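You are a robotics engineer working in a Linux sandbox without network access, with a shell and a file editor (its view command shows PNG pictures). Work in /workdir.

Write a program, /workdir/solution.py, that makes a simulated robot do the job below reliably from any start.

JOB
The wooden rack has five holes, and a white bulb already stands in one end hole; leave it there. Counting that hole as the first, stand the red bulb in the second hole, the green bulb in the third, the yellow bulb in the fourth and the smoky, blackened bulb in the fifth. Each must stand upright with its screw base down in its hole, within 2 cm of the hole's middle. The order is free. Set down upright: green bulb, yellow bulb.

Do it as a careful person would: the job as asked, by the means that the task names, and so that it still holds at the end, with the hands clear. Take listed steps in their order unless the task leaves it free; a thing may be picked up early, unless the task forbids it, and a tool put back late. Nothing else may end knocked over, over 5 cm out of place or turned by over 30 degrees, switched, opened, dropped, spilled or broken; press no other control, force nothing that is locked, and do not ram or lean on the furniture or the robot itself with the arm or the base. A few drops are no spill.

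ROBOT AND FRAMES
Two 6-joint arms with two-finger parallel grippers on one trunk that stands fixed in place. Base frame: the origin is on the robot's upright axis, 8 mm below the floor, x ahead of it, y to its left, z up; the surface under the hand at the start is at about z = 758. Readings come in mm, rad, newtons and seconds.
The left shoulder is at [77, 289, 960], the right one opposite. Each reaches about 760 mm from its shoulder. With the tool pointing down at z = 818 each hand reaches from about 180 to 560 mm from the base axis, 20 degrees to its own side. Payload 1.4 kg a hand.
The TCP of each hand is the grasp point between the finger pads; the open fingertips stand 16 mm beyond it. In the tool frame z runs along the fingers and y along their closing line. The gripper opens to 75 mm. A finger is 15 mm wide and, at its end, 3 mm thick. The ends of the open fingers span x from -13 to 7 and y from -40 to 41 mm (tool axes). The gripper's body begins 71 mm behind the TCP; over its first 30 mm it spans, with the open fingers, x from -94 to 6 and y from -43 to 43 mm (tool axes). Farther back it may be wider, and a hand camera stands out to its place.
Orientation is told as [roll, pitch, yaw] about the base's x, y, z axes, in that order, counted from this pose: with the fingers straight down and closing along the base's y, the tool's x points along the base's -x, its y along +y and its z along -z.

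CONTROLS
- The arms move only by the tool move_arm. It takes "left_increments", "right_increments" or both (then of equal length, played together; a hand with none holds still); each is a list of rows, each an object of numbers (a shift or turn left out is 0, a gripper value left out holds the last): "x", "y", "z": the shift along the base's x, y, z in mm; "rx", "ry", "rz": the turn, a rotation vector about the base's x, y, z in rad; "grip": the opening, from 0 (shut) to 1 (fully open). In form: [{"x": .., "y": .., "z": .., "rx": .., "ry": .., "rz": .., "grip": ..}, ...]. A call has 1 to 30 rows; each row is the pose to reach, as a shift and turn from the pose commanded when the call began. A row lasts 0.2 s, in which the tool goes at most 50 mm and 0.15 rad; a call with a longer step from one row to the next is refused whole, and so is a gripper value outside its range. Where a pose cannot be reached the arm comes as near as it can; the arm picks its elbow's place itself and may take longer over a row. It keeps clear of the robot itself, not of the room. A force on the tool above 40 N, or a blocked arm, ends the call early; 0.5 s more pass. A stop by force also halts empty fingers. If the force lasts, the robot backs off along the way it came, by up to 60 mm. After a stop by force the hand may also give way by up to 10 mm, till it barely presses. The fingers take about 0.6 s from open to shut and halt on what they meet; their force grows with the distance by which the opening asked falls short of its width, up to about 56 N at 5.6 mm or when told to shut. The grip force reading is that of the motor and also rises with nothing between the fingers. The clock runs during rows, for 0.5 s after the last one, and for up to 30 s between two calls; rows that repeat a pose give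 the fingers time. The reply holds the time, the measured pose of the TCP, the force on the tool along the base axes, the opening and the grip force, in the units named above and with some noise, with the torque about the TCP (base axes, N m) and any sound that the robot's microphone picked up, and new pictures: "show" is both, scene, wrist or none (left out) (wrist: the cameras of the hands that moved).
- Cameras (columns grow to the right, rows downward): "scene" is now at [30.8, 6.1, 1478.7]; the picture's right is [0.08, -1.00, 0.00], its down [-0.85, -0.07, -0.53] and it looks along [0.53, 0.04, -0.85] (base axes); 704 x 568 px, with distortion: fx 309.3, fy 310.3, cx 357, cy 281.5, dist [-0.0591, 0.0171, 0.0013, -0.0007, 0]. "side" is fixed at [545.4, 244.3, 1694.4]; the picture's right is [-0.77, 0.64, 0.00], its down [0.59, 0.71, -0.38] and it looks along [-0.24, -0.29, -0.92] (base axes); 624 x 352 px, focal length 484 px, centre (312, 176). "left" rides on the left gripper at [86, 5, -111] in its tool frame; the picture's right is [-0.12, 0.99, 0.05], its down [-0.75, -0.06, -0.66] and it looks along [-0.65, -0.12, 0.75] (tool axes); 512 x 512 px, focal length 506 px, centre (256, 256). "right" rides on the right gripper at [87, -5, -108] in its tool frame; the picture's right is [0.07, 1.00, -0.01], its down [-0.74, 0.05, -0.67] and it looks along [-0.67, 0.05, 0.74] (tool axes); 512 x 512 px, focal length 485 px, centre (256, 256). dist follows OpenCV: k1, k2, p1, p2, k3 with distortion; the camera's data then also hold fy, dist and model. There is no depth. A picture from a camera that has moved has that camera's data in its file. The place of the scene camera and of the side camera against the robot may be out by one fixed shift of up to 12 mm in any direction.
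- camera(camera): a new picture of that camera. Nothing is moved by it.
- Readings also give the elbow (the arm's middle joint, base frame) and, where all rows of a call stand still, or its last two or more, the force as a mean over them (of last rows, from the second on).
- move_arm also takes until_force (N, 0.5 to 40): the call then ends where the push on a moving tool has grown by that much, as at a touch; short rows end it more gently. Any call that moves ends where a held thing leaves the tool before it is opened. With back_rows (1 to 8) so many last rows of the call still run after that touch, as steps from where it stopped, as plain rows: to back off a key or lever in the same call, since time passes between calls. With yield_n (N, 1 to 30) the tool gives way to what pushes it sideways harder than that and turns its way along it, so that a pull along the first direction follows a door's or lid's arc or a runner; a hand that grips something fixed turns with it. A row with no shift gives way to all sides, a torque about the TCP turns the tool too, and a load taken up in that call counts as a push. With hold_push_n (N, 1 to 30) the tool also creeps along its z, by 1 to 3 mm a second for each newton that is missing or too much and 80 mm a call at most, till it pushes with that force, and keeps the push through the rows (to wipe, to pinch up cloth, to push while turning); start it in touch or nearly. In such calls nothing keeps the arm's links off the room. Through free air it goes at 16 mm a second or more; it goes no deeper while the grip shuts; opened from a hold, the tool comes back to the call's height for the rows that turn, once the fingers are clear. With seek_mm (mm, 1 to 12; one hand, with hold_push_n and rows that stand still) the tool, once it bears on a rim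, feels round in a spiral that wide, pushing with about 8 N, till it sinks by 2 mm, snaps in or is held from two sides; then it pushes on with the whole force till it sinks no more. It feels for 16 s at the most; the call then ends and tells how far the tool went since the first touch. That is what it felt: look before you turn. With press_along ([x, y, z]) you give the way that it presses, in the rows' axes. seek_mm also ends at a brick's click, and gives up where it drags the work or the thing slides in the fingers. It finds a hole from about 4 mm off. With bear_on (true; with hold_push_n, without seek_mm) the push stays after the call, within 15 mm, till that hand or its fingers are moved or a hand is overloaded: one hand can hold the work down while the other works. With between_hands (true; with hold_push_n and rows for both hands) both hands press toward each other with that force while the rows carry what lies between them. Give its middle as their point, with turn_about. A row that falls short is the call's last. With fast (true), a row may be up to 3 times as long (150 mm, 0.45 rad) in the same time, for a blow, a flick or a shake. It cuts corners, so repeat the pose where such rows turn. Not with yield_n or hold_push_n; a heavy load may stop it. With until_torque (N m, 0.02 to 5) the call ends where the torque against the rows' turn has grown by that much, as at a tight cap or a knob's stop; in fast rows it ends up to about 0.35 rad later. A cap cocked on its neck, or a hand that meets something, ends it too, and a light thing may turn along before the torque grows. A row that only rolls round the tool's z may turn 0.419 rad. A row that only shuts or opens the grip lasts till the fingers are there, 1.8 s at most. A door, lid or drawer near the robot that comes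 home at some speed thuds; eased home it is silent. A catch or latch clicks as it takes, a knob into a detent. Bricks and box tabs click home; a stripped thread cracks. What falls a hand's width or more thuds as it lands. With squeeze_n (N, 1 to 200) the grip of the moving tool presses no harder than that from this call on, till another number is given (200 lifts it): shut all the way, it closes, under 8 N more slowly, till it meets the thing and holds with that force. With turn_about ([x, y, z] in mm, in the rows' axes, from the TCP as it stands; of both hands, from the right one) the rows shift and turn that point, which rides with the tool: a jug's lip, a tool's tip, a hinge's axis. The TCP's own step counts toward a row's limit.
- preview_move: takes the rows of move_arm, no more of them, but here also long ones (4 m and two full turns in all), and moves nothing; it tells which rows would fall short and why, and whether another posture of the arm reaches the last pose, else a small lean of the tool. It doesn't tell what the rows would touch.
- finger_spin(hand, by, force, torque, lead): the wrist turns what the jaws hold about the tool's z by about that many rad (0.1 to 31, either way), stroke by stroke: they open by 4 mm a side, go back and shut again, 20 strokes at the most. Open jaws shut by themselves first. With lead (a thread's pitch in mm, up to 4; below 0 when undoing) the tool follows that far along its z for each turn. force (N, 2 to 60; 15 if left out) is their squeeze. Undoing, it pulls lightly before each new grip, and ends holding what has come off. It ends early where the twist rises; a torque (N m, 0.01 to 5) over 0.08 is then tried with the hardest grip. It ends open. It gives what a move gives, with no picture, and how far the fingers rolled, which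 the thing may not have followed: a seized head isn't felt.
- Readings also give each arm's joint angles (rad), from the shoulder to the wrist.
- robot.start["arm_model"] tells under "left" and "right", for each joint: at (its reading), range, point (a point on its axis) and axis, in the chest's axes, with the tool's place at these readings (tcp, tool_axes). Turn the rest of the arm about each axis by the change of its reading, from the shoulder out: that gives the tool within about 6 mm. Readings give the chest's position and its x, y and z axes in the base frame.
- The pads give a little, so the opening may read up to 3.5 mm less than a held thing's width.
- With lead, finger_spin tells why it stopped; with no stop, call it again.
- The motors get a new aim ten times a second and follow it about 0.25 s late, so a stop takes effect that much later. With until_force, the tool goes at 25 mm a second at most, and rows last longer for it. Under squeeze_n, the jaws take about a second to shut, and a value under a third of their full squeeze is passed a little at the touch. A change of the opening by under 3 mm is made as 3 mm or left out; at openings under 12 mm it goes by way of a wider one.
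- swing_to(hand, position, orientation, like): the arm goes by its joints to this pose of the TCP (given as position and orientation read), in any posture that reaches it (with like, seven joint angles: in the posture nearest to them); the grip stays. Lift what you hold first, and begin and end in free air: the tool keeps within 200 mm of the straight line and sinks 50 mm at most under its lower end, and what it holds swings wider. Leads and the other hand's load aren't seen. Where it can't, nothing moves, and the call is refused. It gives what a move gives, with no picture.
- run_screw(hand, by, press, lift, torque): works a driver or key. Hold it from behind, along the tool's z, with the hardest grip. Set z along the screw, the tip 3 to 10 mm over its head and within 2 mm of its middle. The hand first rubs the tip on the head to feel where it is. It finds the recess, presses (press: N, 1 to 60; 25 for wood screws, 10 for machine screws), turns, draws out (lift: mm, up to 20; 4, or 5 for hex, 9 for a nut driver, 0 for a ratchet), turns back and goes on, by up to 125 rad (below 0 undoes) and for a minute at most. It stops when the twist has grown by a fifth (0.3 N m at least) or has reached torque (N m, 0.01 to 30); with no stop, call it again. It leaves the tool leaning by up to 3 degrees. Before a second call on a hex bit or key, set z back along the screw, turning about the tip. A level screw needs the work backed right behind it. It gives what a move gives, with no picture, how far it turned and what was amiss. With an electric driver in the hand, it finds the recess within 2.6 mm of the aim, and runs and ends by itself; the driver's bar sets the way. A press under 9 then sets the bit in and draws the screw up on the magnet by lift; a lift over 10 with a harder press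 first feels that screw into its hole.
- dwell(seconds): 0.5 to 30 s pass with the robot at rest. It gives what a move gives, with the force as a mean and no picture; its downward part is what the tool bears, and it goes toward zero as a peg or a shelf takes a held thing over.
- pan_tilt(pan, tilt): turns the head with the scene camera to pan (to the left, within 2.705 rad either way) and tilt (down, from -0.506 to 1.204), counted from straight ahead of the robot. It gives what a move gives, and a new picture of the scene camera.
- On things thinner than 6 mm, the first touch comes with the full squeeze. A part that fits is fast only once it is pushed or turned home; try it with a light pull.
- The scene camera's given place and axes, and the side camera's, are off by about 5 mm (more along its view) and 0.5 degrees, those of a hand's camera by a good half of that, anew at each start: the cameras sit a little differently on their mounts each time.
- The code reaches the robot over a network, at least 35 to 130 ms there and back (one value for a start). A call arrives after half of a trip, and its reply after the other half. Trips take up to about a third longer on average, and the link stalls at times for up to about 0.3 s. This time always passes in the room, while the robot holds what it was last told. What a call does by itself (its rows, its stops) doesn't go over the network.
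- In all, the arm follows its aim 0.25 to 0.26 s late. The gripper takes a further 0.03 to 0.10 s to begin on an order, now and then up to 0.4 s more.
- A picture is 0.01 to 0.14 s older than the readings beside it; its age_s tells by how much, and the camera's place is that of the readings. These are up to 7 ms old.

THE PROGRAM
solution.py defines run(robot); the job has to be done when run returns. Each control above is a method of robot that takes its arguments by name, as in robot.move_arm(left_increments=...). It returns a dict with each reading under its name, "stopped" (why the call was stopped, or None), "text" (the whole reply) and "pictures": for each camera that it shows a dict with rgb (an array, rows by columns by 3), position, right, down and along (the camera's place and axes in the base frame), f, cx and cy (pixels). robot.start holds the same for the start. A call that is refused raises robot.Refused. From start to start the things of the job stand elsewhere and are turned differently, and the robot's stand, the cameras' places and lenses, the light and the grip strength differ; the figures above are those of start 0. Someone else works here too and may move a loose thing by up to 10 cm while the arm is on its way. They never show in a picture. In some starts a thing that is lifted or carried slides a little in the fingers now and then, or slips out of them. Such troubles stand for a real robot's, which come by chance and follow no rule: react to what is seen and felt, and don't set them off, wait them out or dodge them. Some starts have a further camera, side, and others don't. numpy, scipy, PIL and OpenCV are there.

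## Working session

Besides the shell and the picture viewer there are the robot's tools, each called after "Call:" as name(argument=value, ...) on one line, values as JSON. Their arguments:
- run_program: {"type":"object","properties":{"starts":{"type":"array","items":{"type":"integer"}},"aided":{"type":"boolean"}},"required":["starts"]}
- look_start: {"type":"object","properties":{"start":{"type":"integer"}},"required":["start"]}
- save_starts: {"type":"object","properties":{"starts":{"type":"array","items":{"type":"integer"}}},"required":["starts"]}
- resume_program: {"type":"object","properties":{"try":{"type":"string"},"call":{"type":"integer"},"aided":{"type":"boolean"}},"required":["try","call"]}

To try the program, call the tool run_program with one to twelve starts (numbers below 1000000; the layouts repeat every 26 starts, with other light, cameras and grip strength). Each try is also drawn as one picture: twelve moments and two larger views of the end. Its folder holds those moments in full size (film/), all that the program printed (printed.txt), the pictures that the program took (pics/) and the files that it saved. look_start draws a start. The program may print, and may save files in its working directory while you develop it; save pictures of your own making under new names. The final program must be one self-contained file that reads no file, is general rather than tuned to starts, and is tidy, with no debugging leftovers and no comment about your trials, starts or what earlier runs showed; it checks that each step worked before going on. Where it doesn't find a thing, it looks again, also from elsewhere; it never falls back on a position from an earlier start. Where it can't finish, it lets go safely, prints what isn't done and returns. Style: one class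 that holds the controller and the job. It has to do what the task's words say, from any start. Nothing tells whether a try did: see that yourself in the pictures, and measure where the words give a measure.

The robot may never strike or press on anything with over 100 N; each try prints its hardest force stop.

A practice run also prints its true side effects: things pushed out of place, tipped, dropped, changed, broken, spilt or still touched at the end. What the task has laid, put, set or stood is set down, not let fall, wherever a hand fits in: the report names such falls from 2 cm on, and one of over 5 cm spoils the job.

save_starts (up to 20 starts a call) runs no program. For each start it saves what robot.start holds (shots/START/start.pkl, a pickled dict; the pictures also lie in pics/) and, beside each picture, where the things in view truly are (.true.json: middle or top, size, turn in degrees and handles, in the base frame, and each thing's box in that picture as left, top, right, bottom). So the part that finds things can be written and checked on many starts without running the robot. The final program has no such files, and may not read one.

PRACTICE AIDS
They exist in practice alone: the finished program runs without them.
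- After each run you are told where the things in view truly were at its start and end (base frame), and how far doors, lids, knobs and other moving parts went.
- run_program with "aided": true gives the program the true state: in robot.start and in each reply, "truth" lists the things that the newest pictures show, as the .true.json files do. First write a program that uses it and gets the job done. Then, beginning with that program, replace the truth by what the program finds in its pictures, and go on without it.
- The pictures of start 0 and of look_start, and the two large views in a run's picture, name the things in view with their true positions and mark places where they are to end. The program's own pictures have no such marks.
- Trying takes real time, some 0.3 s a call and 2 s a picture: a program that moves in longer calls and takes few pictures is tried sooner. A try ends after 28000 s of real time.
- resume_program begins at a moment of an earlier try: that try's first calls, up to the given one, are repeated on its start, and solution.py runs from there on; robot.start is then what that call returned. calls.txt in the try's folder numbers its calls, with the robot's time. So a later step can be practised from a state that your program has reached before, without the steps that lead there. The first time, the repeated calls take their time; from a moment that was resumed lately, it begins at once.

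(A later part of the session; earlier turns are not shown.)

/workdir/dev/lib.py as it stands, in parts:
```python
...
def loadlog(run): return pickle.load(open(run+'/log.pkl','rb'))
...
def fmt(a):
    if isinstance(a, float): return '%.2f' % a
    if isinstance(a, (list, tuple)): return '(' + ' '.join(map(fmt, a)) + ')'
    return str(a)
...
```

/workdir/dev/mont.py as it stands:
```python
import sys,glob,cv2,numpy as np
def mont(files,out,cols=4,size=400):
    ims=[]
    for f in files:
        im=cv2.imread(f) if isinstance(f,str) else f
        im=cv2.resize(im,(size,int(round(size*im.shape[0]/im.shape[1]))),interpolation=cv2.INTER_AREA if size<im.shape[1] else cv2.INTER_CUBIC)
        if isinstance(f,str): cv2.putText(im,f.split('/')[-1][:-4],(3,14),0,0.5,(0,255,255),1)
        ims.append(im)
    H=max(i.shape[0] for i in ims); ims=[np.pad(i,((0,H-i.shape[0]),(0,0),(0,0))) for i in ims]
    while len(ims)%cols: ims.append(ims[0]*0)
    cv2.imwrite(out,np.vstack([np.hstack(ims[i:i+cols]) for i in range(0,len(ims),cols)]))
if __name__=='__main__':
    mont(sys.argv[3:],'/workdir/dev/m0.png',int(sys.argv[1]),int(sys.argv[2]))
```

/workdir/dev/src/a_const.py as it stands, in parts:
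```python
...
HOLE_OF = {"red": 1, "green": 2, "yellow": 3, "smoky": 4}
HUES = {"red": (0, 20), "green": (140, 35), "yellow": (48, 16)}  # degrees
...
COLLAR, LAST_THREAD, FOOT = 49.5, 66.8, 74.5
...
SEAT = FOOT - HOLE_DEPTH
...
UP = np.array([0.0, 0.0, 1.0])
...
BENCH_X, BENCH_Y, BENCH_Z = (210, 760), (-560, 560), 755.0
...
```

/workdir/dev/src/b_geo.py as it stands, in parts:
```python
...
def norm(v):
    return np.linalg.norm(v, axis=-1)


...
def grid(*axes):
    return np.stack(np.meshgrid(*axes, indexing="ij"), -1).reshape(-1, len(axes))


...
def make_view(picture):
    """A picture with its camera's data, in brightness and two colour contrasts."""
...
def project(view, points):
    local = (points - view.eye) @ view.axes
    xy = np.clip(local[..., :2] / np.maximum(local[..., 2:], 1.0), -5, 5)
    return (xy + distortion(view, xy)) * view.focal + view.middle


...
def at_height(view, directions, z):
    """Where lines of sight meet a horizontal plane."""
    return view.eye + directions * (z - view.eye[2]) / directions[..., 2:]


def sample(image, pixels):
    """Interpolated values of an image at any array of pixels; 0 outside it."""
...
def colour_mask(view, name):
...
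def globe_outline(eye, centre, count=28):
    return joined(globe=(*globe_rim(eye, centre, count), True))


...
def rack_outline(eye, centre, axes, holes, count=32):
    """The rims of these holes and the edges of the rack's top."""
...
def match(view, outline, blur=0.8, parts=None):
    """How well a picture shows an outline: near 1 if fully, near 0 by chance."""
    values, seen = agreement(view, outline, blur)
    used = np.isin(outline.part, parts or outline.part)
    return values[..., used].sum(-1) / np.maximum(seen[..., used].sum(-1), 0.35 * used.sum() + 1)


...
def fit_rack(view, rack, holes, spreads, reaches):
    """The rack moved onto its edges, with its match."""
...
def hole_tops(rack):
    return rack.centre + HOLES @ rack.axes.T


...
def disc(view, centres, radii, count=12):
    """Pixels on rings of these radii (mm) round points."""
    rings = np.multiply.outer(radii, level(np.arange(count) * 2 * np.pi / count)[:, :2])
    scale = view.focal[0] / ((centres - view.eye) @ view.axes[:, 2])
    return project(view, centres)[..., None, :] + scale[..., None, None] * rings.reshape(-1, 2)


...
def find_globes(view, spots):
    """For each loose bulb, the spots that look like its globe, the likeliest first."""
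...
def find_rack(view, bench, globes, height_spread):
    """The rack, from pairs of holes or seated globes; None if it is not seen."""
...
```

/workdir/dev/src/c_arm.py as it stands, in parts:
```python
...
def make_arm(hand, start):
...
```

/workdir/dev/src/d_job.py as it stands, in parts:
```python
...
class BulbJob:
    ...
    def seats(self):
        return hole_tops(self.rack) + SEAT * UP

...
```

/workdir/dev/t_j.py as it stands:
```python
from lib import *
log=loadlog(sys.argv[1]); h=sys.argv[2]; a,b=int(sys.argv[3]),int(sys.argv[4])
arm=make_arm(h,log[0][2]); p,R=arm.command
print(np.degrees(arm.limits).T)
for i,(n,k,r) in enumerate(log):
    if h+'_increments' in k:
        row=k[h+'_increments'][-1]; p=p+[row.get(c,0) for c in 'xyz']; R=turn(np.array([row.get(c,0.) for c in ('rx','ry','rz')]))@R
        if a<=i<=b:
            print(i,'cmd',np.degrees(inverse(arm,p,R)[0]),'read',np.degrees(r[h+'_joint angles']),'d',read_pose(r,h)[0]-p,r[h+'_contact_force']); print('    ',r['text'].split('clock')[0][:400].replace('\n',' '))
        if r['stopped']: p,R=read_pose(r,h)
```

```bash
cd /workdir && python - <<'EOF'
import glob,re,numpy as np
np.set_printoptions(suppress=True,precision=1,linewidth=200)
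V=lambda s:np.array(re.findall(r'\[([^\]]*)\]',s)[0].split(),float)
for f in sorted(glob.glob('runs/01[12]_*/notes.txt')):
    L=open(f).read().split('\n'); out=[];first=False;hs=[];ms=[];rs=[];lo=[];nh=0
    for l in L:
        if ' loose ' in l: first=True; m=sorted(map(float,re.findall(r'\] (-?\d\.\d\d)\)',l))); lo.append(m[-1])
        if 'at grip' in l and first: out.append(V(l)); first=False
        if ' carry' in l: c=True
        if ' held' in l: ms.append(float(re.findall(r'\] (-?\d\.\d\d) \(',l)[0]))
        if ' rack [' in l: rs.append((norm:=np.linalg.norm(V(l)),float(l.split()[-1])))
        nh+=' hover' in l
    print(f[5:17],*out,'| held',min(ms),'loose',min(lo),'rack',rs and (round(max(r[0] for r in rs)),min(r[1] for r in rs)),'hovers',nh)
EOF
```

```text
011_start0/n [0.4 0.8 1.2] [-0.6  1.5 -1.8] [ 0.9 -0.7  2.9] [ 0.4 -0.2  0. ] | held 0.47 loose 0.46 rack (7, 0.43) hovers 18
011_start11/ [0.1 1.7 1.3] [-3.4  0.1  2.9] [-1.7  0.3  3. ] [-2.8 -5.1  4.8] | held 0.49 loose 0.43 rack (18, 0.42) hovers 15
011_start6/n [-1.9 -0.6  1.2] [-0.9  0.4 -0.3] [ 0.3 -0.9  0.2] [ 0.1 -0.9  0.9] | held 0.54 loose 0.51 rack (5, 0.44) hovers 14
012_start1/n [ 1.  -5.8 -3.1] [ 2.  -0.6  0.9] [-0.5 -0.4  0.5] [-0.8 -0.5  0.8] | held 0.5 loose 0.49 rack (4, 0.53) hovers 12
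012_start10/ [0.9 0.3 1.4] [-0.5  1.4  0.1] [-0.  -1.3  2.1] [-1.5 -1.7  0.6] | held 0.48 loose 0.46 rack (4, 0.46) hovers 7
012_start12/ [ 2.  -0.1  1.6] [-1.5 -0.8  1.5] [ 2.9 -3.   2.5] [ 0.2 -1.4  1.2] | held 0.48 loose 0.54 rack (6, 0.31) hovers 12
012_start2/n [-0.5 -0.7  0. ] [0.5 0.5 1.5] [-1.2  1.1  0.9] [-0.9  0.3  1.5] | held 0.41 loose 0.49 rack (13, 0.6) hovers 10
012_start3/n [16.6  6.6 -4.1] | held 0.61 loose 0.57 rack [] hovers 0
012_start4/n [ 1.8  0.7 -0.2] [-0.8  0.1  0.5] [-1.6 -1.6  1. ] [-1.3 -1.2  1.6] | held 0.53 loose 0.5 rack (6, 0.48) hovers 13
012_start5/n [ 0.3 -1.8 -0.1] [-1.1 -0.7  0.7] [-0.  -0.6  1.5] [-0.1 -0.3  2.3] | held 0.46 loose 0.4 rack (10, 0.49) hovers 6
012_start7/n [-1.4  0.  -0.1] [ 0.8 -0.1  1.9] [-1.   1.8  0.7] [-0.4  1.9  0.5] | held 0.47 loose 0.53 rack (8, 0.62) hovers 11
012_start8/n [-0.2 -0.  -0.3] [ 0.8 -0.4 -0.5] [-0.   1.1 -0.3] [-0.3  1.   2. ] | held 0.54 loose 0.51 rack (9, 0.52) hovers 15
012_start9/n [ 0.9 -1.  -0.1] [ 1.4 -0.3 -0.4] [-1.1 -0.8  1.7] [-0.7 -0.3  1.3] | held 0.51 loose 0.49 rack (6, 0.39) hovers 14
```

```bash
cd /workdir && python dev/t_j.py runs/012_start1 left 6 21 | grep -v '^ *$' | cut -c1-150; python dev/t_j.py runs/011_start11 right 84 91 | grep -v '^ *$'| cut -c1-150; grep -E "^#(86|87|89|90) " runs/011_start11/notes.txt | cut -c1-120; grep -E " rack \[" runs/011_start11/notes.txt
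```

```text
[[-148.  -88.    0.    2.  -88.    2. -118.]
 [ 173.  118.    0.  175.   88.  178.  118.]]
6 cmd [ 32.8  54.2   0.   36.9  71.9  90.9 -51. ] read [ 32.9  53.8   0.   37.4  71.7  91.  -51. ] d [-0.7  0.1  0.4] [-0.5, 1.0, -0.9]
7 cmd [ 31.9  31.6   0.   78.5  44.9  89.9 -40.3] read [ 32.   31.9   0.   78.2  45.3  89.9 -40.4] d [-0.6  0.1 -1. ] [0.3, -0.2, 0.2]
8 cmd [-33.6   6.8   0.   87.4  89.4  91.3 -31.6] read [-31.2   4.9   0.   90.   87.5  90.7 -30.6] d [  4.7 -12.   -3.9] [-3.0, -2.4, -2.5]
16 cmd [  5.9  -1.8   0.  121.3  35.6  76.4 -62.5] read [  7.6  -1.1   0.  122.3  33.   76.7 -62.5] d [  3.3 -10.1  -5.7] [-0.4, -0.7, -0.4]
17 cmd [ 16.1  18.    0.  116.   19.2  81.5 -53. ] read [ 17.3  19.4   0.  116.   17.   81.4 -53.5] d [  4.2 -10.1  -5.8] [0.7, -0.4, -0.4]
18 cmd [ 16.9  20.2   0.  115.8  17.   81.8 -52.1] read [ 18.   20.8   0.  115.9  15.2  81.7 -53. ] d [ 2.9 -9.4 -2.1] [-1.8, 0.4, 2.2]
19 cmd [ 17.9  28.3   0.  112.8  11.7  82.3 -51.2] read [ 19.   29.9   0.  112.2   9.9  82.2 -52. ] d [  5.  -10.   -5.3] [-0.8, 0.0, -0.9]
20 cmd [ 18.   27.9   0.  113.4  11.7  82.3 -50.9] read [ 19.   29.5   0.  112.9   9.8  82.3 -51.5] d [ 4.2 -9.3 -5.8] [1.2, 0.1, -0.7]
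21 cmd [ 18.2  27.6   0.  113.7  11.7  82.4 -50.8] read [ 19.4  29.3   0.  113.4   9.7  82.3 -51.4] d [  2.8 -10.2  -7.9] [-0.4, -0.1, -1.4]
[[-148.  -88.    0.    2.  -88.    2. -118.]
 [ 173.  118.    0.  175.   88.  178.  118.]]
84 cmd [-40.3  -0.3   0.   92.4  77.1  92.1 -38.6] read [-40.2  -0.2   0.   92.4  77.   92.  -38.8] d [ 1.1  0.3 -0.5] [0.7, -0.9, 0.0]
86 cmd [  2.8  -6.8   0.  117.1  46.7  74.  -53.4] read [  3.   -6.9   0.  117.3  46.8  74.2 -53.2] d [-1.1  0.1 -0.5] [-1.2, -1.2, -0.6]
87 cmd [ 14.5   3.6   0.  122.   28.1  76.7 -41.6] read [ 14.6   3.6   0.  122.   28.3  76.8 -41.5] d [-0.6 -0.4 -0.5] [-1.0, -0.8, 0.2]
88 cmd [ 15.5   6.4   0.  122.7  24.4  76.9 -40.7] read [ 15.4   5.7   0.  122.3  24.8  77.  -40.8] d [ 1.6 -0.5  5.2] [3.8, 1.6, 1.1]
89 cmd [ 17.4  12.2   0.  125.2  15.5  77.4 -38.8] read [ 17.5  12.    0.  125.5  15.6  77.4 -39. ] d [-1.3  0.2 -0.4] [-1.8, -0.4, -1.0]
90 cmd [ 17.3  13.9   0.  123.9  15.2  77.5 -38.8] read [ 17.6  13.8   0.  124.   15.4  77.6 -38.6] d [-1.5  0.9 -0.5] [-0.3, -0.9, 0.5]
91 cmd [ 17.3  13.9   0.  123.9  15.2  77.5 -38.8] read [ 17.5  13.8   0.  124.   15.1  77.6 -38.7] d [-0.3  0.5 -0.2] [-0.2, -0.4, -1.3]
#86 loose smoky (([-6.4  2.   2.4] [ -0.4  -0.4 -57.3] 0.43) ([  29.9 -105.7   -0.2] [  0.    0.  -57.3] 0.19) ([-96.9 -
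#87 loose smoky (([ 3.7  1.6 -1.1] [  0.5   1.6 -57.3] 0.48))
#89 held [-5.8 -5.1 -0.2] [19.4  0.9 53.9] lean [0.3 2.4] 0.50 ((5.54 0.18) (5.51 0.34))
#89 at grip [-2.8 -5.1  4.8]
#90 held [-3.4 -1.1 -4.7] [19.2  0.9 54. ] lean [0.2 2.4] 0.49 ((5.27 0.34))
#90 at grip [-0.4 -1.1  0.3]
#23 rack [-7.2  0.3 -1.8] [-0.2 -0.4 -0.2] 0.53
#32 rack [ 1.8  0.7 -0.9] [0.2 0.5 0.2] 0.47
#51 rack [17.5  1.7 -0.4] [-0.   0.1  0.1] 0.42
#69 rack [12.3 -1.1  4.6] [-0.1  0.1  0.5] 0.58
#74 rack [ 3.3  3.4 -5.6] [ 0.1  0.2 -0. ] 0.59
#93 rack [13.3  1.6 -2.4] [-0.1  0.   0.2] 0.78
```

```bash
cd /workdir && cat > dev/t_full.py <<'EOF'
from lib import *
ims=[]
for run in sorted(glob.glob('runs/01[12]_*')):
    if run.endswith('start3'): continue
    log=loadlog(run); P=[x[2] for x in log if x[0]=='pan_tilt']
    v0=make_view(P[0]['pictures']['scene']); spots = grid(np.arange(*BENCH_X, 3.0), np.arange(*BENCH_Y, 3.0), [FOOT])
    r0=find_rack(v0,755,find_globes(v0,spots+755*UP),30); bench=r0.centre[2]-30
    view=make_view(P[-1]['pictures']['scene']); g=find_globes(view,spots+bench*UP); r=find_rack(view,bench,g,0.01)
    empty=[match(view, rack_outline(view.eye, r0.centre, r0.axes, [i]), parts=["hole"]) for i in range(1,5)]
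    e0=[match(v0, rack_outline(view.eye, r0.centre, r0.axes, [i]), parts=["hole"]) for i in range(1,5)]
    f=fit_rack(view,r0,[],[15,15,.01,1e-3,1e-3,.05],(3,2,2)); seats=hole_tops(f)+SEAT*UP
    print(run[5:],r is not None,fmt(e0),fmt(empty),fmt(f.match),f.centre-r0.centre,match(view,globe_outline(view.eye,seats),1.2)*100,[norm(at_height(view,np.array(g[n])-view.eye,seats[0,2])-seats[HOLE_OF[n]]).round()[:3] for n in HOLE_OF])
    c=project(view,r0.centre).astype(int); ims.append(view.rgb[c[1]-35:c[1]+20,c[0]-85:c[0]+85,::-1].astype(np.uint8))
mont(ims,'dev/m0.png',3,510)
EOF
python dev/t_full.py
```

```text
011_start0 True (0.81 0.82 0.83 0.78) (0.10 0.09 0.06 0.61) 0.38 [-0.6  0.2  0. ] [62.9 58.5 46.8 46.9 36. ] [array([3.]), array([ 3., 27.]), array([3.]), array([  5., 268., 273.])]
011_start11 True (0.79 0.79 0.80 0.77) (0.02 0.09 0.04 0.16) 0.34 [1.2 0.6 0. ] [59.4 66.5 53.8 50.1 34. ] [array([ 2., 18.]), array([ 3., 22.]), array([  5., 126., 441.]), array([ 1., 20., 22.])]
011_start6 False (0.74 0.75 0.76 0.70) (0.15 0.13 0.14 0.11) 0.33 [2.5 0.5 0. ] [43.8 55.3 53.8 34.7 34.8] [array([ 4., 18.]), array([ 3., 19.]), array([120.,   5., 130.]), array([ 6., 27., 18.])]
012_start1 False (0.85 0.83 0.81 0.79) (0.07 0.14 0.16 0.47) 0.37 [-1.5  0.7  0. ] [59.6 66.3 56.3 46.9 34.7] [array([ 1., 22.]), array([ 2., 20.]), array([  4., 383.,  24.]), array([  2.,  23., 210.])]
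012_start10 False (0.76 0.68 0.76 0.76) (0.08 0.12 0.10 0.44) 0.32 [-2.1  0.3  0. ] [36.2 55.5 47.4 55.  34.8] [array([ 5., 16.]), array([ 4., 18.]), array([2.]), array([  0., 268., 202.])]
012_start12 False (0.84 0.83 0.80 0.80) (0.04 0.12 0.13 0.29) 0.33 [-0.3  1.8 -0. ] [29.4 62.9 52.8 52.7 33.2] [array([ 2., 19.]), array([ 2., 19.]), array([ 3., 24.]), array([ 12., 247., 218.])]
012_start2 True (0.89 0.89 0.89 0.86) (0.07 0.09 -0.04 0.62) 0.42 [-0.5  0.2  0. ] [74.  60.  53.1 55.4 36.5] [array([3.]), array([1.]), array([3.]), array([  1., 236., 274.])]
012_start4 False (0.89 0.89 0.88 0.87) (0.03 0.09 0.17 0.52) 0.40 [-1.4  1.1  0. ] [66.  64.2 52.8 47.6 36. ] [array([1.]), array([1.]), array([ 3., 24.]), array([  2., 643., 198.])]
012_start5 True (0.72 0.77 0.79 0.74) (0.07 0.18 0.12 0.50) 0.34 [-1.4  0.5  0. ] [42.2 60.3 52.8 45.6 41.2] [array([1.]), array([ 2., 18.]), array([ 3., 22.]), array([  1., 423., 336.])]
012_start7 True (0.84 0.84 0.84 0.83) (0.15 0.24 0.22 0.19) 0.38 [ 1.5  1.2 -0. ] [65.9 61.2 51.6 51.9 28.7] [array([2.]), array([ 5., 16.]), array([ 2., 31.]), array([  3., 255.,  18.])]
012_start8 True (0.84 0.84 0.85 0.84) (0.15 0.28 0.27 0.52) 0.38 [0.1 0.8 0. ] [26.7 66.  48.7 52.3 36.6] [array([ 2., 25.]), array([ 3., 17.]), array([  2., 125., 499.]), array([  3., 418.,  23.])]
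012_start9 True (0.84 0.84 0.85 0.84) (0.09 0.22 0.24 0.53) 0.36 [-1.8  0.5 -0. ] [29.4 65.3 49.5 49.4 39.1] [array([ 4., 25.]), array([ 4., 19.]), array([ 2., 27.]), array([  4., 209., 181.])]
```

View /workdir/dev/m0.png

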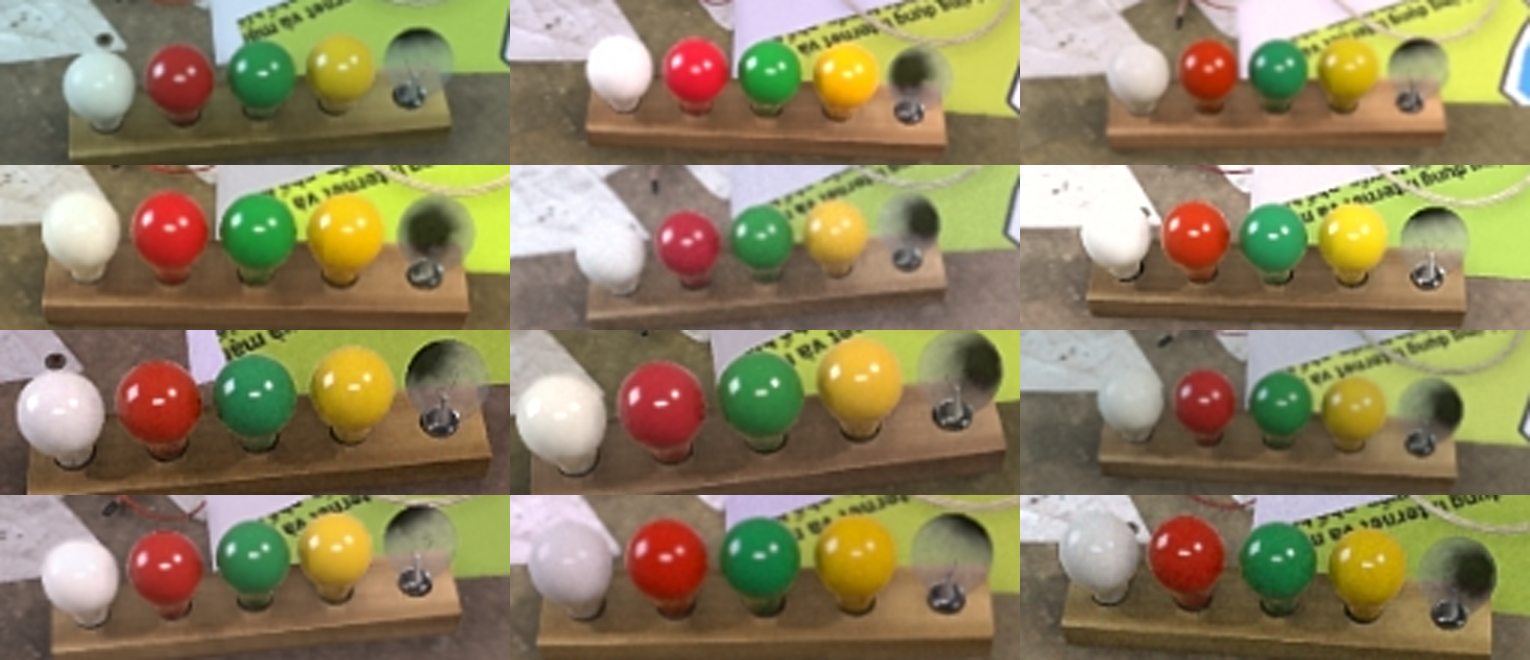

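```bash
cd /workdir && cat > dev/t_seat.py <<'EOF'
from lib import *
F={n:[] for n in HOLE_OF};E=[];CS=[];CO=[]
for run in sorted(glob.glob('runs/01[12]_*')):
    log=loadlog(run); P=[x[2] for x in log if x[0]=='pan_tilt']
    v0=make_view(P[0]['pictures']['scene']); spots = grid(np.arange(*BENCH_X, 3.0), np.arange(*BENCH_Y, 3.0), [FOOT])
    r=find_rack(v0,755,find_globes(v0,spots+755*UP),30)
    for k,x in enumerate(P[2:]):
        view=make_view(x['pictures']['scene']); r=fit_rack(view,r,range(k+1,5),[15,15,.01,1e-3,1e-3,.05],(3,2,2)); seats=hole_tops(r)+SEAT*UP
        sh=np.arange(-4,4.1,1); ro=match(view,globe_outline(view.eye,seats[:,None]+grid(sh,sh,[0]),48),0.8).max(1)
        for n,i in HOLE_OF.items():
            (F[n] if i<=k else E).append(ro[i])
            for c in HUES:
                s=sample(colour_mask(view,c),disc(view,seats[i],[6,12,18,24])).mean()
                if i<=k: (CS if c==n else CO).append(s)
print({n:(min(v),max(v)) for n,v in F.items()},np.sort(E)[-8:]*100,np.sort(CS)[:5]*100,np.sort(CO)[-5:]*100)
arm=make_arm('left',log[0][2]); print((arm.pivots-arm.tcp)@arm.tool)
EOF
python dev/t_seat.py
```

```text
{'red': (np.float64(0.5749705199716144), np.float64(0.6540692572156862)), 'green': (np.float64(0.48883547500476715), np.float64(0.595065677838608)), 'yellow': (np.float64(0.3809330997471842), np.float64(0.5917286208026545)), 'smoky': (np.float64(0.3329512751683768), np.float64(0.4263060689994052))} [3.1 3.4 3.7 3.9 4.5 4.5 4.7 6.2] [78.2 79.8 81.4 81.4 81.4] [0. 0. 0. 0. 0.]
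[[ 230.1  137.8   87.2]
 [ 212.3  128.5   46.3]
 [ 212.3  128.5   46.3]
 [ 181.3  110.5 -215.3]
 [ -43.7   -0.7 -240.3]
 [ -79.4  -17.5 -166.3]
 [ -44.1    0.  -131. ]]
```

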